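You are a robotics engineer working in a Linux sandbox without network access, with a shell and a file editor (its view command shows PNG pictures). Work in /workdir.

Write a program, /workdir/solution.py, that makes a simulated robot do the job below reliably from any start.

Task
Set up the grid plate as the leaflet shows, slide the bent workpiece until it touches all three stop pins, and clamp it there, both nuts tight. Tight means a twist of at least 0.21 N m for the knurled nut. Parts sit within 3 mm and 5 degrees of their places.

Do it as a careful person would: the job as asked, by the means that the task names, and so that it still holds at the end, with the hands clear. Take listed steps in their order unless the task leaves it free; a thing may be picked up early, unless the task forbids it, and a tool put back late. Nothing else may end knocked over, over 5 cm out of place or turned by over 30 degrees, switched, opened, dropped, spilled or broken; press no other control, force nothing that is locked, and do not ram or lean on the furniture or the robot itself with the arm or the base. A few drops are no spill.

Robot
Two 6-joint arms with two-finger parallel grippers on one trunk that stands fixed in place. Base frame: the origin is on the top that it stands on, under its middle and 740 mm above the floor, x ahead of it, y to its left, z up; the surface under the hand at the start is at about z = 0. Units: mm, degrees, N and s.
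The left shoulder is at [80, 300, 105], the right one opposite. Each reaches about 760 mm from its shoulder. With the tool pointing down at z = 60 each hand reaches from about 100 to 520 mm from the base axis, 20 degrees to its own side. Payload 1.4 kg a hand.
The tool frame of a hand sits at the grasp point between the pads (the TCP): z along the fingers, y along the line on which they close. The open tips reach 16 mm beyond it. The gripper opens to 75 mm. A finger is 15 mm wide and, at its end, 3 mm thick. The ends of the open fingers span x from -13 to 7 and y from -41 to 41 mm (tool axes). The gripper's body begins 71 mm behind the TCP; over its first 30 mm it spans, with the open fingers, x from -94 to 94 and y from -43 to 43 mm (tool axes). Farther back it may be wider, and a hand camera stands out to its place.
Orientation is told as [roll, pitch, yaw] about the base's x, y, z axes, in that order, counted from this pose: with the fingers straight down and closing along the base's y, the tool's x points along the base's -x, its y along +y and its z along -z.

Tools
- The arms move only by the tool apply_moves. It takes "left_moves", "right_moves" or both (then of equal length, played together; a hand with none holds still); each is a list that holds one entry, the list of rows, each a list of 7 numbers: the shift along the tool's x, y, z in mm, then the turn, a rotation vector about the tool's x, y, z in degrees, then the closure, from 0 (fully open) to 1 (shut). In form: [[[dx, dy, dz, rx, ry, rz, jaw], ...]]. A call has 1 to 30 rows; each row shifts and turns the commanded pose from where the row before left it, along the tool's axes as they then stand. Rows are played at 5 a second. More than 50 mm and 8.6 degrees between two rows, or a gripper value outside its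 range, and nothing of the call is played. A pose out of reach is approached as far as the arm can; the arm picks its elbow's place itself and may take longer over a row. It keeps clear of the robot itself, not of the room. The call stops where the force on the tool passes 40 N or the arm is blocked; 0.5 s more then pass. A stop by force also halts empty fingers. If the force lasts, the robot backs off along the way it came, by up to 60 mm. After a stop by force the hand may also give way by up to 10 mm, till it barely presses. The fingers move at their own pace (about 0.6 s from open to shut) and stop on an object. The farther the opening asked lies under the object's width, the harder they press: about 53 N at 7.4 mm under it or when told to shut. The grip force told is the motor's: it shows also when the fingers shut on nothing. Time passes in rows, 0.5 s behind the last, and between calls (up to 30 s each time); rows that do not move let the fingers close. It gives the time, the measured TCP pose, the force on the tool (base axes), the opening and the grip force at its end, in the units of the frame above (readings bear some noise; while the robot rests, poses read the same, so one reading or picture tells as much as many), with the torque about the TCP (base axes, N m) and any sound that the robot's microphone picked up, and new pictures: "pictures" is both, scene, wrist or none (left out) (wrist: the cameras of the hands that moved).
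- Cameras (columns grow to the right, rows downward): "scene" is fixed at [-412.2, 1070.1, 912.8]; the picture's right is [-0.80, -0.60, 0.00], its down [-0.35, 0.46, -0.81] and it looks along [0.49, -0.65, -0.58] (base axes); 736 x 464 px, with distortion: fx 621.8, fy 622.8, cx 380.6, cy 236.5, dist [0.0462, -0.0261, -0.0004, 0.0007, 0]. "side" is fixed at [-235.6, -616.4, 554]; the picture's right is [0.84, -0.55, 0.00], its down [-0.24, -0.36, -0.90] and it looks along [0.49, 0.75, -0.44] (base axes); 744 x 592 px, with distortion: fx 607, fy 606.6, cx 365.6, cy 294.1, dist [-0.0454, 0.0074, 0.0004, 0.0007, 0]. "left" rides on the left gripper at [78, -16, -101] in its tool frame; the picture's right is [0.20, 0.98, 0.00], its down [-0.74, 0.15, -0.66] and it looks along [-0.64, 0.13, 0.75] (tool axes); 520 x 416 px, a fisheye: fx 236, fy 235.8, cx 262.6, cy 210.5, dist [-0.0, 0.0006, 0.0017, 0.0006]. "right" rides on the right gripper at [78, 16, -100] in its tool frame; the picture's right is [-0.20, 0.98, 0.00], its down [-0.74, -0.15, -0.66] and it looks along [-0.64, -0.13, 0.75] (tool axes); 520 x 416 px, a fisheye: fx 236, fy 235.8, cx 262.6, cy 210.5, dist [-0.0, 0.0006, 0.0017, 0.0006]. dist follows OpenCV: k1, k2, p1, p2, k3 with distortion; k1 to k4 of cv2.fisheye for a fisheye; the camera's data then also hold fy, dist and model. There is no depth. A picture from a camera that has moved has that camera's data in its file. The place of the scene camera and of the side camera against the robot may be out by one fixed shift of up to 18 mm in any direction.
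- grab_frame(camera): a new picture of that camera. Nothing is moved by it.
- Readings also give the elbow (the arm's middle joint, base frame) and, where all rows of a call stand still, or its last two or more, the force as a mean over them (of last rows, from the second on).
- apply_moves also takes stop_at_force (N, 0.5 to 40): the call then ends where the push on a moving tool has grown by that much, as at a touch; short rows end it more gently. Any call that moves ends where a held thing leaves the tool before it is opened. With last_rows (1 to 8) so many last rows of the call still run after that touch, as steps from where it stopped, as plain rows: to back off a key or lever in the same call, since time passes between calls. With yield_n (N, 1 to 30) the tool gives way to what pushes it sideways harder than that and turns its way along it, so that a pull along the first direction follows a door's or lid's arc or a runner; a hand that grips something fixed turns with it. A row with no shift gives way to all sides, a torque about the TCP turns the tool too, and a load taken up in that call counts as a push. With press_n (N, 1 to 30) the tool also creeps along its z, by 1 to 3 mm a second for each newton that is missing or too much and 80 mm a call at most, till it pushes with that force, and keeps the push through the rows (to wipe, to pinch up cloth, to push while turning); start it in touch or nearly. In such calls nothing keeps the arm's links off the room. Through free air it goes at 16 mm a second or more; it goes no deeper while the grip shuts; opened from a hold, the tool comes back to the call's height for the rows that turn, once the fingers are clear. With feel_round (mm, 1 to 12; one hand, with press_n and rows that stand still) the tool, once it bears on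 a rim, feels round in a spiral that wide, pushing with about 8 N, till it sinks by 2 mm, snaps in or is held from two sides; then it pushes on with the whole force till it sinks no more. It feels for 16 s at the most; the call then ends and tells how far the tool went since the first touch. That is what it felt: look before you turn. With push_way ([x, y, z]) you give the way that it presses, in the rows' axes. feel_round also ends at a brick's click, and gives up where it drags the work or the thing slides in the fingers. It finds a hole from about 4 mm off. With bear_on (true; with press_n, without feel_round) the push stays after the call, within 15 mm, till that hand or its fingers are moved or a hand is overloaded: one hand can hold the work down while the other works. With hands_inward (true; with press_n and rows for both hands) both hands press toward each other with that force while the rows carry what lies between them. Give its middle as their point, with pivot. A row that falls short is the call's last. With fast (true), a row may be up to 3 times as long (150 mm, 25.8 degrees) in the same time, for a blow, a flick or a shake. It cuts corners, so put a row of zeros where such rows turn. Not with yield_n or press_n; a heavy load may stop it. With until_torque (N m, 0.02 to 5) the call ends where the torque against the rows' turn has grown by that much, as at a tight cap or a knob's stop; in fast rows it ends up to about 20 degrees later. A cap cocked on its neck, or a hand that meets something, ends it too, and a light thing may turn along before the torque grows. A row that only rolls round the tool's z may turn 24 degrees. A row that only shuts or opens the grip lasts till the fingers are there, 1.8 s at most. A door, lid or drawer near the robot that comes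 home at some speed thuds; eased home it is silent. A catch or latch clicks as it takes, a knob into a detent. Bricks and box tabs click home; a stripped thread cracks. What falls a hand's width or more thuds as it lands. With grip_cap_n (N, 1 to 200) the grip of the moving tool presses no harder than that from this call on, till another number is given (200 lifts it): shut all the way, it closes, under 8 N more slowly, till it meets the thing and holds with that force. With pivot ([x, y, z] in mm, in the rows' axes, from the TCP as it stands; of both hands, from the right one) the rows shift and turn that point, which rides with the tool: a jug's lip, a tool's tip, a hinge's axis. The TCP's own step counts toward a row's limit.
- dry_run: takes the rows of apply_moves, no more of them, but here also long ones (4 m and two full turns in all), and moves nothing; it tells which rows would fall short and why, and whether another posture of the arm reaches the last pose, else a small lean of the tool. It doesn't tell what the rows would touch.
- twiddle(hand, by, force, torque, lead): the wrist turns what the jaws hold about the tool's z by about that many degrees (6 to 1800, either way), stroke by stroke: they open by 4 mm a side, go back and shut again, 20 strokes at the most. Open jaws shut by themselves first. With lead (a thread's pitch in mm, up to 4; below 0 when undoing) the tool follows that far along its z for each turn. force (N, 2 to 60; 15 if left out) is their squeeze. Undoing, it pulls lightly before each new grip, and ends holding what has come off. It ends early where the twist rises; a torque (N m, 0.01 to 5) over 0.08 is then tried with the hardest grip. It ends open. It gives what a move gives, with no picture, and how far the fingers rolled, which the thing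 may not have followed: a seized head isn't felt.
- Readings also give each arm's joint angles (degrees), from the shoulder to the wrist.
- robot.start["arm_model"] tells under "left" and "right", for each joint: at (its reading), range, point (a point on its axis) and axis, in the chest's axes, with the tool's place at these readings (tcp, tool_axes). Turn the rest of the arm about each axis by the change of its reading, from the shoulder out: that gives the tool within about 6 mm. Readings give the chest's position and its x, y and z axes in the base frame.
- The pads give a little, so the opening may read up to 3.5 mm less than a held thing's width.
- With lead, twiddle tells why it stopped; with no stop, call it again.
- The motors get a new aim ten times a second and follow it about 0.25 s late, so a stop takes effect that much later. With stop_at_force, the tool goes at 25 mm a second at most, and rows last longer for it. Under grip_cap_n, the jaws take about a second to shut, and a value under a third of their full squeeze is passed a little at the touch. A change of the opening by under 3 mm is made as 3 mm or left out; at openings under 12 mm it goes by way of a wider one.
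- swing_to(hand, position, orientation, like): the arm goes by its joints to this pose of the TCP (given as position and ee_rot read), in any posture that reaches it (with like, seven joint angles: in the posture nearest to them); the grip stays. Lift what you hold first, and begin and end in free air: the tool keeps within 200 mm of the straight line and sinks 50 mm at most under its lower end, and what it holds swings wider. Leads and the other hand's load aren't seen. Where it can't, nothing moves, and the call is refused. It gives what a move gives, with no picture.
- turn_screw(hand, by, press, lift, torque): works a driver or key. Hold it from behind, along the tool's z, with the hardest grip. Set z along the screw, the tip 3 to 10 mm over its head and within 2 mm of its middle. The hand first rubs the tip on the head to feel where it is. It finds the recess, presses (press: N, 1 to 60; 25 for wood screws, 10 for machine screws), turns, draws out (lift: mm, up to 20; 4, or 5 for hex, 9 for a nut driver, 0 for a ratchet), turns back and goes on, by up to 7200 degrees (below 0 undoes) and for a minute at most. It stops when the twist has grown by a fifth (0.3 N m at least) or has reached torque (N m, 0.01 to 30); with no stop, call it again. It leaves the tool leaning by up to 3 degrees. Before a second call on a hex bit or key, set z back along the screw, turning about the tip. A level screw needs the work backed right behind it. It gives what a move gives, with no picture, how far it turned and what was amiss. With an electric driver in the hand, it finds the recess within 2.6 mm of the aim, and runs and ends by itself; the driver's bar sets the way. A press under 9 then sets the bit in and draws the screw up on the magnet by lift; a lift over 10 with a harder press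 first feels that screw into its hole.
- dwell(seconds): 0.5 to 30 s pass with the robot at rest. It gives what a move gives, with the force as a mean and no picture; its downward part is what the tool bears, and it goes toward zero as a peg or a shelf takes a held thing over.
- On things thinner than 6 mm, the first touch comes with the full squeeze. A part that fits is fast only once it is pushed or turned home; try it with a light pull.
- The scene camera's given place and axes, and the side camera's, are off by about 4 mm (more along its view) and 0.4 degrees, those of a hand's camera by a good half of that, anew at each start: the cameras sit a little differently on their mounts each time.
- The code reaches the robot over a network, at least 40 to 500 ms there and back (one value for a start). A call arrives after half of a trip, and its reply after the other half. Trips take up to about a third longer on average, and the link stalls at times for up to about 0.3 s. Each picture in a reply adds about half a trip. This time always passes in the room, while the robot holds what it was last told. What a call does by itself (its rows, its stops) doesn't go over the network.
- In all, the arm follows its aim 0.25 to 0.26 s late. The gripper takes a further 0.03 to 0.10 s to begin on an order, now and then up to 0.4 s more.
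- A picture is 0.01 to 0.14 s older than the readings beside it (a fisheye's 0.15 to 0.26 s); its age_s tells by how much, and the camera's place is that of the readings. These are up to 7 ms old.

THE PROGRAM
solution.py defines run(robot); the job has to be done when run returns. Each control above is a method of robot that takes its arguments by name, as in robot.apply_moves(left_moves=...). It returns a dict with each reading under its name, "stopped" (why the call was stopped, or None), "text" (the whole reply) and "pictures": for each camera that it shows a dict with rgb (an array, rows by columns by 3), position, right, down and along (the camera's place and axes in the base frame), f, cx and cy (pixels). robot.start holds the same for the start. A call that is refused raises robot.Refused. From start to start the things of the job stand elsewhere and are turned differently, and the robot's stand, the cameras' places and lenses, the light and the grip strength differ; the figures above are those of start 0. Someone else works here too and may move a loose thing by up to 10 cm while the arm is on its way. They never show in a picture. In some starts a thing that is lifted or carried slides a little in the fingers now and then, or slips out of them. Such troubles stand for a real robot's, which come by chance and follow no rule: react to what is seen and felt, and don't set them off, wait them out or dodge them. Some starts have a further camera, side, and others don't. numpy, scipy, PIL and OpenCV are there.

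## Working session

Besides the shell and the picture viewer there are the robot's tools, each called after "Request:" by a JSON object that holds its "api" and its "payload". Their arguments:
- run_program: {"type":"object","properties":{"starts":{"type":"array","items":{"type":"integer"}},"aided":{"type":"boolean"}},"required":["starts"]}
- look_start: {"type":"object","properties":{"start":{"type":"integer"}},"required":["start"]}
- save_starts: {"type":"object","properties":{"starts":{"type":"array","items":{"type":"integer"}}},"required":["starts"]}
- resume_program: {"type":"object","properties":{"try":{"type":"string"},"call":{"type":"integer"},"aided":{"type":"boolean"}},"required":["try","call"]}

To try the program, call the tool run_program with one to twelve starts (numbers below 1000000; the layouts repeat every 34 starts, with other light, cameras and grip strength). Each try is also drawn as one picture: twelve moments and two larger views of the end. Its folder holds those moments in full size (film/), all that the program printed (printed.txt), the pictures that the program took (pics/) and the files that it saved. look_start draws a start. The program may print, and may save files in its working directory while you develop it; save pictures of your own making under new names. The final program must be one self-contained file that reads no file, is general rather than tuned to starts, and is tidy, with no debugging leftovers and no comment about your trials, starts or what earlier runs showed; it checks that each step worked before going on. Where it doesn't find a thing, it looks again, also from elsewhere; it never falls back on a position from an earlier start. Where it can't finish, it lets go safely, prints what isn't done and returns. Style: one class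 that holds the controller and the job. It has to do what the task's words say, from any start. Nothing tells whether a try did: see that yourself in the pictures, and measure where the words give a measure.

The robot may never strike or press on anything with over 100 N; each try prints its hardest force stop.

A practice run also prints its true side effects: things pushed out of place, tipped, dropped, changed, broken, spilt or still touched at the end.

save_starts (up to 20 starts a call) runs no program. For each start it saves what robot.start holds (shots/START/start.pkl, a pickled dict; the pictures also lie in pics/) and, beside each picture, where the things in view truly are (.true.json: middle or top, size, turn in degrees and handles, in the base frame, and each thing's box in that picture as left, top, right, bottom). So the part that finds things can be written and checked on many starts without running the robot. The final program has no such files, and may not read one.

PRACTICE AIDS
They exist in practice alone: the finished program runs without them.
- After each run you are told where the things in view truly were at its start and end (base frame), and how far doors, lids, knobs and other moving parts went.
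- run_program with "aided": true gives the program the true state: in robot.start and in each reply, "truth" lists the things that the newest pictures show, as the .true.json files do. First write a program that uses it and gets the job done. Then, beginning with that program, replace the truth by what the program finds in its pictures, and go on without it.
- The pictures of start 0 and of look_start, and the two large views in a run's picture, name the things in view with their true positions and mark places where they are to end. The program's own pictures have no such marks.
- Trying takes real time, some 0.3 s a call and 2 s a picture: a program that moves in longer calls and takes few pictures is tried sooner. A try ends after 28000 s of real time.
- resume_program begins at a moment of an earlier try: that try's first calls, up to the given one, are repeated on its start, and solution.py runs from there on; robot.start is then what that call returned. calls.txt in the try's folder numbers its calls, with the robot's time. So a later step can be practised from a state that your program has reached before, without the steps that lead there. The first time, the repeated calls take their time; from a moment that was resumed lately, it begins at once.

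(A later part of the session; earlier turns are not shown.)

```bash
cd /workdir && cat src/a_geo.py src/c_arm.py
```

```text
"""Sets up fixture W-22 on the grid plate and clamps the bent workpiece in it.

Units are mm and degrees. Poses are 4x4 matrices. The world frame is the base frame as the
hand cameras see it once they are calibrated on the plate's holes; the bench top is z = 0.
"""
import cv2
import numpy as np
from scipy.ndimage import map_coordinates, maximum_filter
from scipy.optimize import least_squares
from scipy.spatial.transform import Rotation

X, Y, Z = np.eye(3)
DOWN = np.diag([-1.0, 1.0, -1.0])

# The arms. Joint angles are counted alike on both sides, from the pose with the tool down.
SIDE = {"left": 1, "right": -1}
UPPER_ARM, FOREARM, WRIST_DROP = 264.0, np.array([245.0, 0, 60]), 74.0
WRIST_TO_TCP = np.array([44.0, 0, 166.3])
JOINT_LOW = np.array([-148.0, -88, -88, -178, -88, -118])
JOINT_HIGH = np.array([148.0, 118, 85, -2, 88, 118])
FRICTION = np.array([0.27, 0.43, 0.6, 0.45, 0.45, 0.48])
JOINT_SCATTER = 0.13
JOINT_PLAY = 0.2
# An arm's unknowns: joint offsets (0:6), the tool's shift at the work pose (6:9), the turn of its camera (9:12),
# the hand's length (12), the lean of its base (13:15), its joints' sag per N m (15:19), its first joint's play (19).
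ERROR_MEAN = np.array([0.0] * 12 + [0, 0, -0.6, 0.03, 0.15, 0.45, 1.0, JOINT_PLAY])
ERROR_SPREAD = np.array([1, 1, 1.2, 3, 2, 2.5] + [6.0] * 3 + [0.3] * 3 + [2, 0.4, 0.6, 0.03, 0.08, 0.2, 0.3, 0.06])
WORK_POSE = np.array([0, 15, 8, -23, 0, 0.0])
SURVEY = np.array([[5, -10, 20, -25, -35, 105], [-12, -25, 32, -8, -35, 80], [42, -10, 20, -25, -35, 100],
                   [85, -25, 30, -10, -35, 100], [50, 5, 0, -5, 25, -95], [-22, -8, 10, -12, 30, -100]], float)
PARK = np.array([60.0, 0, 10, -18, 0, 0])
TRAVEL_GAP, HOVER, LIFT, JAW_ROOM = 18.0, 45.0, 16.0, 16.0
# The robot keeps a margin from its own body, so gaps to that count for less.
BODY_SHARE = 0.35

# The grid plate. Its frame lies on its top face at hole D3, x from column A to G, y from row 1 to 5.
PITCH, PLATE_HALF, PLATE_TOP = 40.0, np.array([148.0, 108]), 22.0
GRID = {column + str(row): np.array([PITCH * (i - 3), PITCH * (row - 3), 0])
        for i, column in enumerate("ABCDEFG") for row in range(1, 6)}
STUDS, STUD_HEIGHT, PEG_LENGTH = ("C1", "E1"), 42.0, 14.0
HOLES = np.array([at for name, at in GRID.items() if name not in STUDS])
HOLE_DEPTH_SEEN = 0.8
CORNER_MARK = np.array([[-133.5, y, 0] for y in (68, 78, 88, 94)] + [[x, 94, 0] for x in (-124, -114, -104)])

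# Colours as log(red / green) and log(blue / green), with the gripper's grey at zero.
MAT_HUE = np.array([-0.33, -0.17])


class Record:
    """Named values. Two records are equal only if they are the same one."""

    def __init__(self, **values):
        vars(self).update(values)


class Unfinished(Exception):
    """A step of the job cannot be done."""


def turn(axis, angle):
    """Rotation matrices about one axis, one for each angle."""
    a = np.radians(np.asarray(angle, float))[..., None, None]
    k = np.cross(np.eye(3), axis)
    return np.eye(3) + np.sin(a) * k + (1 - np.cos(a)) * (k @ k)


def pose(rotation=np.eye(3), position=(0, 0, 0)):
    rotation, position = np.asarray(rotation), np.asarray(position, float)
    out = np.zeros(np.broadcast_shapes(rotation.shape[:-2], position.shape[:-1]) + (4, 4))
    out[..., :3, :3], out[..., :3, 3], out[..., 3, 3] = rotation, position, 1
    return out


def nudge(change):
    """The pose of a shift and a rotation vector."""
    return pose(Rotation.from_rotvec(change[3:6], degrees=True).as_matrix(), change[:3])


def as_change(t):
    return np.concatenate([t[..., :3, 3], Rotation.from_matrix(t[..., :3, :3]).as_rotvec(degrees=True)], -1)


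def steps_between(poses):
    return as_change(np.linalg.inv(poses[:-1]) @ poses[1:])


def row_lengths(steps, shift, angle):
    return np.maximum(np.linalg.norm(steps[:, :3], axis=1) / shift, np.linalg.norm(steps[:, 3:], axis=1) / angle)


def resample(rows, clock, times):
    return np.array([np.interp(times, clock, column) for column in rows.T]).T


def shifted(t, shift):
    return pose(t[..., :3, :3], t[..., :3, 3] + shift)


def place(t, points):
    """Points given in a pose's own axes, told in the outer frame."""
    return points @ np.swapaxes(t[..., :3, :3], -1, -2) + (t[..., None, :3, 3] if t.ndim > 2 else t[:3, 3])


def unit(v):
    return v / (np.linalg.norm(v, axis=-1, keepdims=True) + 1e-12)


def chain(side, q):
    """The tool's pose, and each joint's place and axis, for joint angles q."""
    q = np.asarray(q, float)
    swing = turn(Z, q[..., 0])
    upper, fore, hand = (swing @ turn(Y, q[..., 1:n].sum(-1)) for n in (2, 3, 4))
    tool = hand @ turn(X, q[..., 4]) @ turn(Z, q[..., 5]) @ DOWN
    base = np.array([60.0, 300 * side, 105]) + 0 * q[..., :3]
    shoulder = base + 20 * swing[..., 0]
    elbow = shoulder + UPPER_ARM * upper[..., 2]
    knuckle = elbow + fore @ FOREARM
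    wrist = knuckle - WRIST_DROP * hand[..., 2]
    joints = np.stack([base, shoulder, elbow, knuckle, wrist, wrist], -2)
    axes = np.stack([swing[..., 2], swing[..., 1], swing[..., 1], swing[..., 1], hand[..., 0], -tool[..., 2]], -2)
    return pose(tool, wrist + tool @ WRIST_TO_TCP), joints, axes


def joints_for(side, t):
    """Joint angles, elbow up, for tool poses; NaN where the arm is too short."""
    wrist = t[..., :3, 3] - t[..., :3, :3] @ WRIST_TO_TCP - [60, 300 * side, 105]
    swing = np.degrees(np.arctan2(wrist[..., 1], wrist[..., 0]))
    m = turn(Z, -swing) @ t[..., :3, :3] @ DOWN
    pitch = np.arctan2(m[..., 0, 2], m[..., 2, 2])
    out = np.hypot(wrist[..., 0], wrist[..., 1]) - 20 + WRIST_DROP * np.sin(pitch)
    up = wrist[..., 2] + WRIST_DROP * np.cos(pitch)
    span, fore = np.hypot(out, up), np.linalg.norm(FOREARM)
    with np.errstate(invalid="ignore"):
        bend = np.arccos((span ** 2 - UPPER_ARM ** 2 - fore ** 2) / (2 * UPPER_ARM * fore))
    lean = np.arctan2(out, up) - np.arctan2(fore * np.sin(bend), UPPER_ARM + fore * np.cos(bend))
    elbow = bend - np.arctan2(FOREARM[0], FOREARM[2])
    rest = [lean, elbow, pitch - lean - elbow, -np.arcsin(np.clip(m[..., 1, 2], -1, 1)),
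            np.arctan2(m[..., 1, 0], m[..., 1, 1])]
    return np.stack([swing, *np.degrees(rest)], -1)


def read_pose(reply, name):
    angles = Rotation.from_euler("xyz", reply[name + "_ee_rot"], degrees=True)
    return pose(angles.as_matrix() @ DOWN, reply[name + "_position"])


def camera_pose(picture):
    axes = np.array([picture["right"], picture["down"], picture["along"]]).T
    return pose(Rotation.from_matrix(axes).as_matrix(), picture["position"])


def joint_errors(errors, q, slack):
    """How far the links truly stand from the motors' readings."""
    tool, joints, axes = chain(1, q)
    masses = [(1.4, joints[..., 1:3, :].mean(-2)), (1.0, joints[..., 2:4, :].mean(-2)), (0.5, joints[..., 4, :]),
              (0.9, tool[..., :3, 3] + tool[..., :3, :3] @ [-35, 0, -90])]
    out = errors[:6] - errors[19] * np.multiply.outer(slack, np.eye(6)[0])
    for joint in range(1, 5):
        moment = sum(9.81e-3 * mass * (at - joints[..., joint, :]) for mass, at in masses[joint - 1:])
        out = out + np.multiply.outer(errors[14 + joint] * (np.cross(Z, moment) * axes[..., joint, :]).sum(-1), np.eye(6)[joint])
    return out


def base_error(side, errors):
    """The move of a whole arm that goes with its joint offsets."""
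    work = chain(side, np.array([WORK_POSE, WORK_POSE + errors[:6]]))[0][:, :3, 3]
    return pose(position=work[0]) @ nudge([*errors[6:9], *errors[13:15], 0]) @ pose(position=-work[1])


def heading(v):
    return np.degrees(np.arctan2(v[..., 1], v[..., 0]))


def mirrored(side, q):
    return q * [side, 1, 1, 1, side, side]


def effort(change):
    """About how many seconds a change of joint angles takes."""
    return np.abs(change * [1.3, 1.3, 1.3, 1, 1, 1]).max(-1) / 30


class Fixturer:
    """Drives both arms, keeps a model of the bench and does the job."""

    def __init__(self, robot):
        self.robot = robot
        self.arms = [self.new_arm(name) for name in SIDE]
        self.plate, self.busy, self.missed = None, None, {}
        self.parts, self.furniture, self.leaflet, self.rack = [], [], [], []
        self.clear, self.bin, self.known, self.ground = np.zeros((4, *CELLS.shape[:2]), bool)

    # ---- Arms

    def new_arm(self, name):
        start = self.robot.start
        tool = read_pose(start, name)
        q = joints_for(SIDE[name], tool)
        mount = np.linalg.inv(tool) @ camera_pose(start["pictures"][name])
        return Record(name=name, side=SIDE[name], q=q, aim=q.copy(), slack=0.0, jaw=0.0, force=np.zeros(3),
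                      width=start[name + "_width"], given_mount=mount, mount=mount, errors=ERROR_MEAN.copy(),
                      base=np.eye(4), sightings=[], failures=[], held=None)

    def note(self, arm, tool):
        q = joints_for(arm.side, tool)
        arm.slack = np.clip(arm.slack + (q[0] - arm.q[0]) / JOINT_PLAY, -1, 1)
        arm.q = q

    def take_reply(self, reply):
        self.reply = reply
        for arm in self.arms:
            self.note(arm, read_pose(reply, arm.name))
            arm.width = reply[arm.name + "_width"]
            arm.force = np.array(reply.get(arm.name + "_mean force", reply[arm.name + "_wrist_force"]))
        return reply

    def joints(self, arm):
        return arm.q + joint_errors(arm.errors, arm.q, arm.slack)

    def tool(self, arm, q=None):
        return arm.base @ chain(arm.side, self.joints(arm) if q is None else q)[0] @ pose(position=arm.errors[12] * Z)

    def solve(self, arm, tool):
        return joints_for(arm.side, np.linalg.inv(arm.base) @ tool @ pose(position=-arm.errors[12] * Z))

    def aims(self, arm, path):
        """Commands that lead each moving joint by its friction and play, and leave the others slack."""
        at, way, slack, out = self.joints(arm), np.zeros(6), arm.slack, [arm.aim]
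        for q in path:
            moving = np.abs(q - at) > 0.05
            way, at = np.where(moving, np.sign(q - at), way), np.where(moving, q, at)
            slack = way[0] or slack
            out.append(at + way * FRICTION - joint_errors(arm.errors, at - arm.errors[:6], slack))
        return np.clip(out, JOINT_LOW - 1, JOINT_HIGH + 1), way

    def play(self, paths, free=True, **options):
        """Moves arms along (arm, joint path) pairs of equal length. Tells why they stopped short, if they did."""
        plans = [(arm, *self.aims(arm, path)) for arm, path in paths]
        limits = (135, 24) if options.get("fast") else (45, 8)
        cuts = np.max([row_lengths(steps_between(chain(arm.side, aims)[0]), *limits) for arm, aims, _ in plans], 0)
        clock = np.concatenate([[0]] + [k + np.linspace(0, 1, int(cut) + 2)[1:] for k, cut in enumerate(cuts)])
        for first in range(0, len(clock) - 1, 30):
            moves = {}
            for arm, aims, _ in plans:
                part = resample(aims, np.arange(len(aims)), clock[first:first + 31])
                moves[arm.name + "_moves"] = [[[*step, arm.jaw] for step in steps_between(chain(arm.side, part)[0]).tolist()]]
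                arm.aim = part[-1]
            reply = self.take_reply(self.robot.apply_moves(pictures="none", **moves, **options))
            if reply["stopped"]:
                for arm, _, _ in plans:
                    arm.aim = arm.q.copy()
                return reply["stopped"]
            if "out of reach" in reply["text"]:
                return "out of reach"
        for arm, _, way in plans if free else ():
            surplus = arm.aim - arm.q - way * FRICTION
            beyond = np.sign(surplus) * np.maximum(np.abs(surplus) - np.where(way, 0.35, FRICTION + 0.1), 0)
            arm.aim = arm.aim - beyond - 0.3 * np.abs(way) * (surplus - beyond)
        return None

    def sweep(self, arm, stations, rows=0):
        """A path by the joints through stations, gentle at both ends."""
        stations = [self.joints(arm), *stations]
        fine = np.vstack([np.linspace(a, b, 24, endpoint=False) for a, b in zip(stations, stations[1:])] + [stations[-1]])
        clock = np.r_[0, np.cumsum(row_lengths(steps_between(self.tool(arm, fine)), 32, 6.5) + 1e-6)]
        rows = max(rows, int(clock[-1]) + 3)
        speed = np.minimum(np.minimum(np.arange(rows) + 1, np.arange(rows, 0, -1)), 3)
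        return resample(fine, clock, np.cumsum(speed) / speed.sum() * clock[-1])

    def line(self, arm, goal, step, start=None):
        """The joint path that takes the tool straight to a pose, in steps of so many mm."""
        start = self.tool(arm) if start is None else start
        change = as_change(np.linalg.inv(start) @ goal)
        rows = int(max(np.linalg.norm(change[:3]) / step, np.linalg.norm(change[3:]) / 4)) + 1
        return self.solve(arm, np.array([start @ nudge(change * (k + 1) / rows) for k in range(rows)]))

    def glide(self, arm, goal, step=8, free=True, **options):
        """Takes the tool straight to a pose, as far as that is in reach."""
        path = self.line(arm, goal, step)
        path = path[np.cumprod(self.reachable(arm, path, -6)) > 0]
        return self.play([(arm, path)], free, **options) if len(path) else "out of reach"

    def settle(self, arm, goal, point=(0, 0, 0), within=0.6, tries=7):
        """Brings a point of the tool to where it lies at a near pose. Each joint that moves adds scatter, so few do."""
        weight = np.array([1, 1, 0.6, 0.9, 0.9, 0.5])
        for _ in range(tries):
            q = self.joints(arm)
            _, joints, axes = chain(arm.side, q)
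            tool, joints = self.tool(arm), place(arm.base, joints)
            at = place(tool, np.asarray(point, float))
            miss = weight * np.r_[place(goal, np.asarray(point, float)) - at, as_change(goal @ np.linalg.inv(tool))[3:]]
            if np.linalg.norm(miss[:2]) < within and np.linalg.norm(miss) < 2 * within:
                return True
            effect = weight[:, None] * np.vstack([np.radians(np.cross(axes, at - joints)).T, axes.T])
            choices = []
            for code in range(1, 64):
                used = effect * (code >> np.arange(6) & 1)
                change = np.linalg.solve(used.T @ used + 0.01 * np.eye(6), used.T @ miss)
                choices.append((np.sum((miss - used @ change) ** 2) + np.sum((JOINT_SCATTER * used) ** 2), code, change))
            if not self.reachable(arm, q + min(choices)[2], -1) or self.play([(arm, [q + min(choices)[2]])]):
                break
        return False

    def set_jaw(self, arm, width, rows):
        """Opens or shuts the fingers over so many rows, the arm at rest; with no rows, during its next move."""
        jaws = np.linspace(1 - arm.width / 75, 1 - width / 75, rows + 1)[1:].clip(0, 1)
        arm.jaw = float(np.clip(1 - width / 75, 0, 1))
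        if rows:
            moves = {arm.name + "_moves": [[[0] * 6 + [jaw] for jaw in jaws.tolist()]]}
            self.take_reply(self.robot.apply_moves(pictures="none", **moves))

    def look(self, arm):
        picture = self.robot.grab_frame(camera=arm.name)["pictures"][arm.name]
        self.note(arm, camera_pose(picture) @ np.linalg.inv(arm.given_mount))
        return Record(arm=arm, rgb=picture["rgb"], q=arm.q, slack=arm.slack, width=arm.width,
                      lens=(picture["f"], picture["fy"], picture["cx"], picture["cy"], *picture["dist"]),
                      others=[(other, other.q) for other in self.arms])
```

```bash
cd /workdir && cat src/b_see.py
```

```text
def project(view, points, camera=None):
    """Pixels of points in a fisheye picture."""
    fx, fy, cx, cy, *k = view.lens
    camera = view.camera if camera is None else camera
    local = (points - camera[:3, 3]) @ camera[:3, :3]
    radius = np.hypot(local[..., 0], local[..., 1]) + 1e-9
    angle = np.arctan2(radius, local[..., 2])
    scale = angle * np.polyval([*k[::-1], 1], np.minimum(angle, 1.3) ** 2) / radius
    return local[..., :2] * scale[..., None] * [fx, fy] + [cx, cy]


def rays(view, pixels):
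    fx, fy, cx, cy, *k = view.lens
    flat = (np.asarray(pixels, float) - [cx, cy]) / [fx, fy]
    angle = seen = np.linalg.norm(flat, axis=-1, keepdims=True)
    for _ in range(3):
        angle = seen / np.polyval([*k[::-1], 1], angle ** 2)
    return np.concatenate([unit(flat) * np.sin(angle), np.cos(angle)], -1) @ view.camera[:3, :3].T


def cast(view, ways, height):
    """Where lines of sight meet a level plane."""
    return view.camera[:3, 3] + ways * (height - view.camera[2, 3]) / np.minimum(ways[..., 2:], -0.02 * np.abs(ways).max())


def sample(image, pixels):
    pixels = np.asarray(pixels, np.float32)
    grid = pixels.reshape(-1, pixels.shape[-2], 2)
    values = cv2.remap(image, grid, None, cv2.INTER_LINEAR)
    return values.reshape(pixels.shape[:-1] + image.shape[2:])


def box(low, high):
    return np.array([[x, y, z] for x in (low[0], high[0]) for y in (low[1], high[1]) for z in (low[2], high[2])], float)


def finger_slice(depth):
    """A finger's front, back and thickness at a distance from its tip."""
    return 6.15, -3.5 - 0.85 * depth + 0.002 * depth ** 2, 3.05 + 0.11 * depth + 0.0035 * depth ** 2


def hand_pieces(width):
    """Convex pieces, by their corners in the tool's frame, that cover what the camera sees of its hand."""
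    finger = np.array([[x, width / 2 + y, 16 - depth] for depth in (0, 20, 45, 69)
                       for front, back, thick in [finger_slice(depth)]
                       for x, y in ((front, 0), (front, thick), (back, 0), (back, 3))])
    half = max(50, width / 2 + 38)
    return [finger, finger * [1, -1, 1], box((-60, -half, -95), (5, half, -66)), box((-73, -30, -170), (-15, 30, -90))]


def cover(view, pieces, grow=0):
    """The mask of the pixels that convex pieces cover."""
    mask = np.zeros(view.rgb.shape[:2], np.uint8)
    for corners in pieces:
        ring = corners[cv2.convexHull(project(view, corners).astype(np.float32), returnPoints=False)[:, 0]]
        edge = np.linspace(ring, np.roll(ring, -1, 0), 6, endpoint=False, axis=1).reshape(-1, 3)
        cv2.fillPoly(mask, [np.round(project(view, edge)).astype(np.int32)], 1)
    return cv2.dilate(mask, np.ones((2 * grow + 1,) * 2, np.uint8)) > 0


def masked(view, hidden):
    return Record(**{**vars(view), "free": view.free & ~hidden})


def peak_offset(before, peak, after):
    return np.clip(0.5 * (before - after) / np.minimum(before - 2 * peak + after, -1e-9), -1, 1)


def hole_map(view, camera, half, step=1.0):
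    """How much each spot of the plane z = 0 looks like a hole, and whether it is in sight."""
    xs, ys = (np.arange(-h, h + step / 2, step) for h in half)
    pixels = project(view, np.stack(np.broadcast_arrays(xs, ys[:, None], 0.0), -1), camera)
    span = np.arange(-int(10 / step), int(10 / step) + 1) * step
    radius = np.hypot(span, span[:, None])
    face, bore = (radius > 6.8) & (radius < 9.5), (radius > 2.5) & (radius < 5.6)
    score = cv2.filter2D(sample(view.light, pixels), -1, (face / face.sum() - bore / bore.sum()).astype(np.float32))
    bare = sample((view.free & view.grey).astype(np.float32), pixels)
    return score * (cv2.filter2D(bare, -1, (face / face.sum()).astype(np.float32)) > 0.9)


def resect(view, camera, points, pixels, trust):
    """The camera pose that puts points on their pixels, and each point's miss. With trust it keeps its heading."""
    pivot = pose(position=points.mean(0))

    def moved(x):
        return pivot @ nudge(x) @ np.linalg.inv(pivot) @ camera

    def misses(x):
        return np.concatenate([(project(view, points, moved(x)) - pixels).ravel(), x * np.repeat([0.004, trust], 3)])

    fit = least_squares(misses, np.zeros(6), loss="soft_l1", f_scale=0.4)
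    return moved(fit.x), np.linalg.norm(fit.fun[:-6].reshape(-1, 2), axis=1), fit.jac, pivot


def track_holes(view, camera, holes, reaches, trust=0.004):
    """Refines a camera pose in the plate's frame on the holes that are found within each reach in turn."""
    half = np.abs(holes[:, :2]).max(0) + 30
    for reach in reaches:
        score, points, found = hole_map(view, camera, half), [], []
        for hole in holes:
            x, y = (hole[:2] + half).astype(int)
            patch = score[y - reach:y + reach + 1, x - reach:x + reach + 1]
            j, i = np.unravel_index(patch.argmax(), patch.shape)
            if patch[j, i] > 0.16 and 0 < min(i, j) and max(i, j) < 2 * reach and patch[j - 1:j + 2, i - 1:i + 2].min() > 0:
                points.append(hole)
                found.append(hole + [i - reach + peak_offset(*patch[j, i - 1:i + 2]),
                                     j - reach + peak_offset(*patch[j - 1:j + 2, i]), 0])
        if len(points) < 5:
            return None
        points, pixels = np.array(points), project(view, np.array(found), camera)
        camera, miss, _, _ = resect(view, camera, points, pixels, trust)
        good = miss < max(0.8, 2.5 * np.median(miss))
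        camera, miss, jacobian, pivot = resect(view, camera, points[good], pixels[good], trust)
    return Record(camera=camera, holes=points[good], pixels=pixels[good], miss=np.sqrt(np.mean(miss ** 2)),
                  jacobian=jacobian, pivot=pivot)


def lock_lattice(view):
    """The camera's pose against some hole of the plate, from a picture and a rough pose alone."""
    middle = cast(view, view.camera[:3, 2], PLATE_TOP)
    half, step = (390, 390), 1.5
    camera = shifted(view.camera, -middle)
    score = hole_map(view, camera, half, step)
    spots = np.argwhere((score > 0.2) & (score == cv2.dilate(score, np.ones((15, 15)))))[:, ::-1] * step - half
    gaps = spots[:, None] - spots
    next_to = np.abs(np.linalg.norm(gaps, axis=-1) - PITCH) < 5.5
    ways = (np.exp(4j * np.arctan2(gaps[..., 1], gaps[..., 0])) * next_to).sum(1)
    merit = np.abs(ways) + 0.2 * next_to @ np.abs(ways)
    lattice = PITCH * np.array([[x, y, 0] for x in range(-6, 7) for y in range(-6, 7)])
    for seed in np.argsort(-merit)[:2]:
        if np.abs(ways[seed]) < 2.5:
            break
        frame = pose(turn(Z, np.degrees(np.angle(ways[seed] + next_to[seed] @ ways)) / 4), [*spots[seed], 0])
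        fix = Record(camera=np.linalg.inv(frame) @ camera)
        for radius, reaches in ((60, (10,)), (100, (8,)), (170, (7,)), (280, (6, 3))):
            fix = fix and track_holes(view, fix.camera, lattice[np.linalg.norm(lattice, axis=1) < radius], reaches)
        if fix and len(fix.holes) >= 9 and fix.miss < 0.6:
            return fix
    return None


def name_holes(view, fix):
    """Scores for each way in which the plate could lie on a lattice, with the camera's pose in its frame."""
    rim = np.array([[x, y, 0] for x in np.linspace(-1, 1, 13) for y in np.linspace(-1, 1, 9) if max(abs(x), abs(y)) == 1])
    green = np.where(view.free, view.mat * 2.0 - 1, 0).astype(np.float32)
    mark = np.where(view.free, (view.hue[..., 0] > 0.3) * 2.0 - 1, 0).astype(np.float32)
    out = []
    for quarter in range(4):
        for at in GRID.values():
            frame = pose(turn(Z, 90 * quarter), fix.holes[len(fix.holes) // 2]) @ pose(position=-at)
            camera = np.linalg.inv(frame) @ fix.camera
            strays = (np.abs(place(np.linalg.inv(frame), fix.holes)[:, :2]) > PLATE_HALF).any(1).sum()
            outside = sample(green, project(view, rim * [*PLATE_HALF + 14, 0], camera))
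            inside = sample(green, project(view, rim * [*PLATE_HALF - 12, 0], camera))
            marked = sample(mark, project(view, CORNER_MARK, camera)).sum()
            score = np.maximum(outside, 0).sum() - 2 * np.maximum(inside, 0).sum() - 4 * strays + 2 * marked
            out.append((score, camera))
    return sorted(out, key=lambda entry: -entry[0])


def solid(at, half, radius=0.0, share=1.0):
    """An upright prism in its own frame: a box, with its upright edges grown by a radius, so also a cylinder.
    Gaps to it count by a share."""
    return Record(at=at, half=np.asarray(half, float), radius=radius, share=share)


def gap(shape, points):
    """The signed distance of points from a solid, or from a patch of the bench map with its height."""
    if hasattr(shape, "distances"):
        flat, z = on_map(shape.distances, points), points[..., 2] - shape.height
        return np.hypot(np.maximum(flat, 0), np.maximum(z, 0)) + np.minimum(np.maximum(flat, z), 0)
    local = np.abs((points - shape.at[..., None, :3, 3]) @ shape.at[..., :3, :3]) - shape.half
    x, y, z = np.moveaxis(local, -1, 0)
    flat = np.hypot(np.maximum(x, 0), np.maximum(y, 0)) + np.minimum(np.maximum(x, y), 0) - shape.radius
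    return np.hypot(np.maximum(flat, 0), np.maximum(z, 0)) + np.minimum(np.maximum(flat, z), 0)


def shade_of(view, shapes, within=np.inf):
    """The mask of the pixels that look at solids within a distance."""
    height, width = view.rgb.shape[:2]
    ways = rays(view, np.stack(np.meshgrid(np.arange(2, width, 4), np.arange(2, height, 4)), -1))
    hit = np.zeros(ways.shape[:2], bool)
    for shape in shapes:
        eye, half = (view.camera[:3, 3] - shape.at[:3, 3]) @ shape.at[:3, :3], shape.half + shape.radius * (X + Y)
        ends = np.array([-half - eye, half - eye])[:, None, None] / (ways @ shape.at[:3, :3] + 1e-9)
        enter, leave = ends.min(0).max(-1), ends.max(0).min(-1)
        hit |= (enter > 0) & (enter < np.minimum(leave, within))
    return cv2.resize(hit.view(np.uint8), (width, height), interpolation=cv2.INTER_NEAREST) > 0


def hand_balls(width, narrowest):
    """Balls (x, y, z, radius) in the tool's frame that stand for the hand in collision checks, between two openings."""
    balls, half = [], max(50, width / 2 + 38)
    for depth in (0, 7, 14, 22, 31, 42, 55, 68):
        front, back, thick = finger_slice(depth)
        count = int((front - back) / 11) + 2
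        for x, out in zip(np.linspace(front, back, count), np.linspace(thick, max(3, thick / 2), count)):
            balls += [(x, sign * y, 16 - depth, 0.05 * depth) for sign in (1, -1) for y in {narrowest / 2, width / 2, width / 2 + out}]
    balls += [(x, y, -62 - (x + 85) / 7, 9) for x in np.linspace(-85, -4, 6) for y in np.linspace(-41, 41, 6)]
    balls += [(x, y, -78, 15) for x in (-66, -44, -22) for y in (15 - half, half - 15)]
    balls += [(x, y, -104, 13) for x in (30, 56, 81) for y in (-24, 0, 24)]
    balls += [(-44, 0, z, 36) for z in (-110, -140, -170)]
    return np.array(balls)


def arm_solids(side, q):
    """An arm's foot, shoulder, upper arm, forearm, wrist and hand."""
    tool, joints, _ = chain(side, q)
    swing = turn(Z, q[..., 0])
    upper, fore, wrist = (swing @ turn(Y, q[..., 1:n].sum(-1)) for n in (2, 3, 4))
    return [solid(at, half, radius, BODY_SHARE) for at, half, radius in (
        (pose(position=joints[..., 0, :] * [1, 1, 0]), (0, 0, 70), 37),
        (pose(swing, joints[..., 1, :]) @ pose(position=(-10, 0, 0)), (30, 26, 42), 16),
        (pose(upper, joints[..., 1:3, :].mean(-2)), (32, 42, 160), 0),
        (pose(fore, joints[..., 2, :]) @ pose(position=(125, 0, 50)), (155, 48, 45), 0),
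        (pose(wrist, joints[..., 4, :]), (50, 36, 60), 0),
        (tool @ pose(position=(0, 0, -95)), (95, 70, 42), 0),
        (tool @ pose(position=(-20, 0, -20)), (30, 55, 38), 0))]


MAST = [solid(at, height * Z, radius, BODY_SHARE) for at, height, radius in (
    (pose(), 58, 52), (pose(), 110, 37), (pose(turn(Y, -22), (-90, 0, 320)), 260, 32))]
FEET = MAST[:1] + [solid(pose(position=(60, 300 * side, 0)), (38, 102, 3)) for side in (1, -1)]
HAND_EXTREMES = np.array([(x, 0, z, 1) for x, z in ((6.15, 16), (-3.5, 16), (-91, -55), (94, -98), (81, -117))]).T
```

```bash
cd /workdir && cat src/b_tparts.py src/b_vjob.py
```

```text
def lathe(*profile, sides=24):
    """The corners of a turned piece from its (radius, height) pairs."""
    circle = turn(Z, np.arange(sides) * 360 / sides)[:, :, 0]
    return np.vstack([circle * radius + height * Z for radius, height in profile])


def ramp(value, low, high):
    return np.clip((value - low) / (high - low), 0, 1)


def tint(view, colour):
    """How well each pixel of a picture shows a colour, from 0 to 1."""
    if colour not in view.tints:
        red, blue = view.hue[..., 0], view.hue[..., 1]
        plain = ramp(np.hypot(red - MAT_HUE[0], blue - MAT_HUE[1]), 0.12, 0.24) * ramp(np.hypot(red, blue), 0.34, 0.24)
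        shade = cv2.GaussianBlur(view.light, (0, 0), 0.7) - view.mat_light
        view.tints[colour] = {
            "blue": lambda: ramp(blue - red, 0.4, 0.7) * ramp(blue, 0.05, 0.25),
            "brass": lambda: ramp(blue, -0.32, -0.55) * ramp(red + 0.2 * blue, 0.35, 0.2),
            "orange": lambda: ramp(red + 0.2 * blue, 0.25, 0.5),
            "black": lambda: np.maximum(plain * ramp(shade, 0.5, 0.2), ramp(shade, -0.55, -0.9) * ramp(np.hypot(red, blue), 0.5, 0.35)),
            "steel": lambda: plain,
            "white": lambda: plain * ramp(shade, 0.3, 0.7),
            "mat": lambda: cv2.erode(view.mat.view(np.uint8), np.ones((2, 2))),
            "any": lambda: ramp(np.hypot(red - MAT_HUE[0], blue - MAT_HUE[1]), 0.12, 0.24),
        }[colour]().astype(np.float32)
    return view.tints[colour]


def grasp_table(closing, headings, anchors, depths, contact):
    """Tool poses in a part's frame that close on its contact points, and their costs."""
    rotations = (turn(closing, np.arange(-180, 180, 7.5))[:, None] @ turn(Z, headings) @ DOWN).reshape(-1, 3, 3)
    tools = np.concatenate([pose(rotations, anchor - rotations @ [1 - depth / 4, 0, 16 - depth])
                            for anchor in np.array(anchors, float) for depth in depths])
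    x, _, z = np.moveaxis(place(np.linalg.inv(tools), np.array(contact, float)), -1, 0)
    front, back, _ = finger_slice(16 - z)
    held = (z < 15) & (z > -14) & (x < front - 1) & (x > back + 1)
    length = np.sqrt(12 * sum(np.ma.array(v, mask=~held).var(1).filled(0) for v in (x, z)))
    bite = np.max(np.where(held, 16 - z, 0), 1)
    good = length > 5
    return tools[good], 8 / length[good] + 8 / bite[good]


def part_kind(name, pieces, bores, width, grasps, stances, closing=None):
    """A kind of part: its convex pieces with their colours, its bores (x, y, top, radius), how it is gripped,
    and how it can lie on the bench (turn, cost of leaving it so). Turned parts have no closing way of their own."""
    corners, solids, balls = np.vstack([points for _, points in pieces]), [], []
    for _, points in pieces:
        low, high = points.min(0), points.max(0)
        half, radius = (high - low) / 2, 0.0
        if closing is None:
            half, radius = half * Z, half[0]
        solids.append(solid(pose(position=(low + high) / 2), half, radius))
        rim = [np.linspace(a, b, int((b - a) / 18) + 2) for a, b in zip(low, high)]
        balls += [(x, y, z, 1) for x in rim[0] for y in rim[1] for z in rim[2]]
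    stances = [(pose(rotation, -(corners @ rotation.T)[:, 2].min() * Z), cost) for rotation, cost in stances]
    return Record(name=name, pieces=pieces, bores=bores, width=width, grasps=grasps[0], grasp_costs=grasps[1],
                  stances=stances, closing=closing, corners=corners, solids=solids, balls=np.array(balls),
                  hand=hand_balls(width + JAW_ROOM, width), colour=pieces[0][0], size=np.linalg.norm(np.ptp(corners, axis=0)),
                  anchor=grasps[0][:, :3, 3].mean(0), middle=(pieces[0][1].min(0) + pieces[0][1].max(0)) / 2,
                  spins=pose(turn(Z, np.arange(0, 360, 15 if closing is None else 360))))


def round_grasps(low, high, heights):
    return grasp_table(Y, [0], np.outer(heights, Z), (4, 6, 9, 12), np.outer(np.arange(low, high + 0.1), Z))


UPRIGHT, FLIPPED, LYING = turn(Y, [0, 180, 90])
PEG = lathe((3.8, 0), (4.8, 1), (4.8, PEG_LENGTH))
STRAP_SIDE = ((-13, 0), (-13, 10), (22, 10), (46, 4), (46, 0))
PAD = part_kind("pad", [("blue", lathe((12.8, 14), (12.8, 28.1), (11.9, 29))), ("any", PEG)], [], 26,
                round_grasps(14, 28, (19, 21.5, 24)), [(UPRIGHT, 4), (FLIPPED, 0), (LYING, 1)])
PIN = part_kind("pin", [("brass", lathe((7.85, 14), (7.85, 54.4), (6.3, 56))), ("brass", PEG)], [], 16,
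                round_grasps(14, 54, (20, 29, 38, 47)), [(UPRIGHT, 12), (LYING, 3)])
SLEEVE = part_kind("sleeve", [("black", lathe((8.7, 0), (9.45, 0.7), (9.45, 16.3), (8.7, 17)))], [(0, 0, 17, 4.8)], 18.7,
                   round_grasps(1, 16, (7, 10)), [(UPRIGHT, 0), (LYING, 6)])
NUT = part_kind("nut", [("black", lathe((14.7, 5), (14.7, 17))), ("black", lathe((8, 0), (8, 5)))], [(0, 0, 17, 4.2)], 29.5,
                round_grasps(5, 17, (11,)), [(UPRIGHT, 0), (FLIPPED, 0), (LYING, 3)])
STRAP = part_kind("strap", [("orange", np.array([[x, y, z] for x in (-11.0, 11) for y, z in STRAP_SIDE]))], [(0, 0, 10, 4.8)], 22,
                  grasp_table(X, [90, -90], [(0, 3, 5)], (2, 3, 4.5, 7),
                              [(0, y, z) for y in range(-12, 23, 2) for z in range(1, 10, 2)]),
                  [(UPRIGHT, 0), (FLIPPED, 0), (turn(X, 90), 6)], X)
WORKPIECE = part_kind("workpiece", [("steel", box((-70, -45, 0), (70, 45, 2))), ("steel", box((-70, 43, 0), (70, 45, 34)))],
                      [(-50, 10, 2, 4.5), (50, 10, 2, 4.5)], 2,
                      grasp_table(Y, [0, 180], [(0, 44, 22)], (6, 11), [(x, 44, z) for x in range(-24, 25, 3) for z in range(4, 35, 3)]),
                      [(UPRIGHT, 0)], Y)


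KINDS = (WORKPIECE, PAD, PIN, STRAP, NUT, SLEEVE)


def new_part(kind, at, score):
    """A part: its pose, how well it was recognised, its failed grasps, its pose in a hand, and its entry in the fixture."""
    return Record(kind=kind, at=at, score=score, tries=0, grip=None, home=None)


def alike(kind):
    return [other for other in KINDS if other.colour == kind.colour]


def twist(kind, a, b):
    """The angle between two poses of a part, as far as it can be told."""
    if kind.closing is not None:
        return np.linalg.norm(as_change(np.linalg.inv(a) @ b)[3:])
    along = a[:3, 2] @ b[:3, 2]
    return np.degrees(np.arccos(np.clip(abs(along) if kind is SLEEVE else along, -1, 1)))


def distinct(guesses, angle, count):
    """The first few guesses that differ in kind or by more than an angle."""
    out = []
    for guess in guesses:
        if len(out) == count or guess.score < 0.05:
            break
        if all(guess.kind is not other.kind or twist(guess.kind, guess.at, other.at) > angle for other in out):
            out.append(guess)
    return out


def leans(part):
    return max(part.at[2, :3] @ stance[2, :3] for stance, _ in part.kind.stances) < 0.99 and (
        part.kind.closing is not None or 0.14 < abs(part.at[2, 2]) < 0.99)


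def resting_spread(part, spread, height=2):
    """How far a part that rests on something may be from its pose: shifts and turns."""
    even = part.kind.closing is None and abs(part.at[2, 2]) > 0.9
    return [spread, spread, height, 0.7, 0.7, 1 if even else 2 * spread]


def part_pieces(part):
    return [place(part.at, corners) for _, corners in part.kind.pieces]


def middle(part):
    return place(part.at, part.kind.middle)


def part_solids(part):
    return [solid(part.at @ shape.at, shape.half, shape.radius) for shape in part.kind.solids]


def load_balls(part):
    return np.c_[place(part.grip, part.kind.balls[:, :3]), part.kind.balls[:, 3]]


def hover(tools):
    """Where the open fingers come from on their way to a grasp."""
    return shifted(tools, HOVER * unit(Z - tools[..., :3, 2]))


def squared(kind, grip, anchor):
    """A part's pose in the hand once the shut fingers have squared and centred it."""
    way = grip[1, :3]
    want = unit(way * [1, 1, 0]) if kind.closing is None else kind.closing * np.sign(way @ kind.closing)
    rotation = grip[:3, :3] @ Rotation.from_rotvec(np.cross(want, way)).as_matrix()
    return pose(rotation, place(grip, anchor) * [1, 0, 1] - rotation @ anchor)


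def outline(view, kind, at):
    """Points on a thing's outline and on the rims of its bores, their normals in the picture, and the colour inside."""
    rings, out = [], []
    for colour, corners in kind.pieces:
        corners = place(at, corners)
        ring = corners[cv2.convexHull(project(view, corners).astype(np.float32), returnPoints=False)[:, 0]]
        rings.append((colour, ring))
    facing = at[:3, 2] @ unit(view.camera[:3, 3] - at[:3, 3])
    for x, y, top, radius in kind.bores if abs(facing) > 0.35 else ():
        rings.append((None, place(at, lathe((radius, top * (facing > 0))) + [x, y, 0])))
    traced = []
    for colour, ring in rings:
        ring = np.vstack([ring, ring[:1]])
        length = np.r_[0, np.cumsum(np.linalg.norm(np.diff(project(view, ring), axis=0), axis=1) + 1e-6)]
        stops = np.linspace(0, length[-1], int(np.clip(length[-1] / 2, 12, 110)), endpoint=False)
        points, ahead = (resample(ring, length, (stops + extra) % length[-1]) for extra in (0, 0.3))
        pixels = project(view, points)
        normals = unit(project(view, ahead) - pixels)[:, ::-1] * [1, -1]
        traced.append((colour, points, pixels, normals * np.sign(((pixels - pixels.mean(0)) * normals).sum())))
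    for colour, points, pixels, normals in traced:
        keep = np.all([sample(view.free.view(np.uint8), pixels + normals * d) > 0 for d in (-1.5, 2.5)], 0)
        for other, _, around, _ in traced[:len(kind.pieces)]:
            if around is not pixels and (colour or other is not None and around is not traced[0][2]):
                polygon = around.astype(np.float32)
                keep &= np.array([cv2.pointPolygonTest(polygon, p, True) < -0.3 for p in (pixels + normals).tolist()])
        if keep.any():
            out.append((colour, points[keep], pixels[keep], normals[keep]))
    return out


def find_edges(view, colour, pixels, normals, reach):
    """How far along each normal the nearest fitting edge lies, and how sure that is."""
    along = np.arange(-reach - 2, reach + 2.1, 0.5)
    line = pixels[:, None] + normals[:, None] * along[:, None]
    side = normals[:, None, ::-1] * [0.8, -0.8]
    colours = np.sqrt(sum(sample(view.rgb.astype(np.float32), line + k * side) for k in (-1, 0, 1)) / 3)
    steps = np.array([values[:, 6:-2] - values[:, 2:-6] for values in (colours, colours ** 3.6)])
    strength, sharp = np.sqrt(steps.mean(-1) ** 2 + 9 * steps.var(-1))
    score = strength / (strength + 1.0)
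    if colour:
        match = sample(tint(view, colour), line)
        inside, outside = match[:, :-8], match[:, 8:]
        score = score * (0.15 + inside) * (1.2 - outside * (colour != "steel" or reach > 2.5))
    best = np.clip((score * (1 - 0.35 * (along[4:-4] / reach) ** 2)).argmax(1), 1, score.shape[1] - 2)
    sure = np.minimum(score[np.arange(len(best)), best] / 0.4, 1)
    for values in (strength, sharp, sharp, sharp):
        around = np.take_along_axis(values, best[:, None] + [-1, 0, 1], 1)
        best = np.clip(best + around.argmax(1) - 1, 1, score.shape[1] - 2)
    around = np.take_along_axis(sharp, best[:, None] + [-1, 0, 1], 1)
    return along[best + 4] + 0.5 * peak_offset(*around.T), sure * (around.argmax(1) == 1)


def fit_outline(views, kind, at, frame, spread, reaches):
    """Moves a thing, by shifts and turns in a frame's axes that are likely within a spread, till its outline fits."""
    x, spread, local = np.zeros(7), np.r_[spread, 0.35], np.linalg.inv(frame) @ at
    quality, error = 0.0, spread
    for reach in reaches:
        now, rows, misses, weights = frame @ nudge(x), [], [], []
        for view in views:
            for colour, points, pixels, normals in outline(view, kind, now @ local):
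                offset, sure = find_edges(view, colour, pixels, normals, reach)
                moves = np.concatenate([np.broadcast_to(frame[:3, :3].T[:, None], (3, len(points), 3)),
                                        np.radians(np.cross(frame[:3, :3].T[:, None], points - now[:3, 3]))])
                slopes = ((project(view, points + 0.1 * moves) - pixels) * normals).sum(-1).T / 0.1
                rows.append(np.c_[slopes, np.full(len(points), 1.0 if colour else -1.0)])
                misses.append(offset - rows[-1][:, 6] * x[6])
                weights.append(sure)
        if not rows:
            break
        rows, misses, weights, step = np.vstack(rows), np.concatenate(misses), np.concatenate(weights), np.zeros(7)
        for scale in (reach, reach / 2, max(reach / 4, 0.5), max(reach / 4, 0.5)):
            trust = weights / (1 + ((misses - rows @ step) / scale) ** 2) / 0.8 ** 2
            normal = rows.T @ (rows * trust[:, None]) + np.diag(spread ** -2.0)
            step = np.linalg.solve(normal, rows.T @ (trust * misses) - x / spread ** 2)
        x = x + step
        quality = np.sum(np.sqrt(weights) * (np.abs(misses - rows @ step) < 1.0)) / max(len(misses), 20)
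        error = np.sqrt(np.diag(np.linalg.inv(normal)))
    return Record(at=frame @ nudge(x) @ local, quality=quality, change=x, error=error)



def cheapest_chain(table, stop_costs, grasp_costs, holder):
    """The cost and the (stop, arm, grasp) steps of the best way to stop 0, from stop 1 or from an arm's last grasp.
    The table holds the cost of each stop for each arm and grasp."""
    to_go, rounds = np.where(np.arange(len(table)), np.inf, 0.0), []
    for _ in range(4):
        leaving = table + to_go[:, None, None]
        taking = (table + leaving.min(0) + grasp_costs).reshape(len(table), -1)
        rounds.append((leaving, taking))
        to_go = np.r_[0, (taking.min(1) + stop_costs)[1:]]
    if holder is None:
        total, hold = taking[1].min(), divmod(taking[1].argmin(), table.shape[2])
        steps = [(1, *hold)]
    else:
        steps, hold = [], (holder, table.shape[2] - 1)
        total = leaving[:, hold[0], hold[1]].min()
    if not np.isfinite(total):
        return total, []
    for k in range(3, -1, -1):
        stop = rounds[k][0][:, hold[0], hold[1]].argmin()
        steps.append((stop, *hold))
        if stop == 0:
            return total, steps
        hold = divmod(rounds[k - 1][1][stop].argmin(), table.shape[2])
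        steps.append((stop, *hold))


# The leaflet: each part, the hole that it goes to, and its place from there in the plate's frame.
FIXTURE = [Record(kind=kind, hole=hole, at=pose(position=GRID[hole] + offset)) for kind, holes, offset in (
    (PAD, ("C3", "E3", "D2"), (0, 0, -PEG_LENGTH)), (PIN, ("B3", "C4", "E4"), (0, 0, -PEG_LENGTH)),
    (WORKPIECE, ("D3",), (-2, -13, 15)), (SLEEVE, STUDS, (0, 0, 0)), (STRAP, STUDS, (0, 0, 17)),
    (NUT, STUDS, (0, 0, 27))) for hole in holes]
OFF_THE_PINS, DRAG = np.array([7.0, -8, 0]), 100.0
THREAD_PITCH, THREAD_LENGTH = 1.25, 7.5
# The last joint is a spring: trailing its aim by TIGHT_LAG it twists with about 0.45 N m, by LEAST_LAG with 0.3 N m.
TIGHT_LAG, LEAST_LAG = 3.5, 2.5
```

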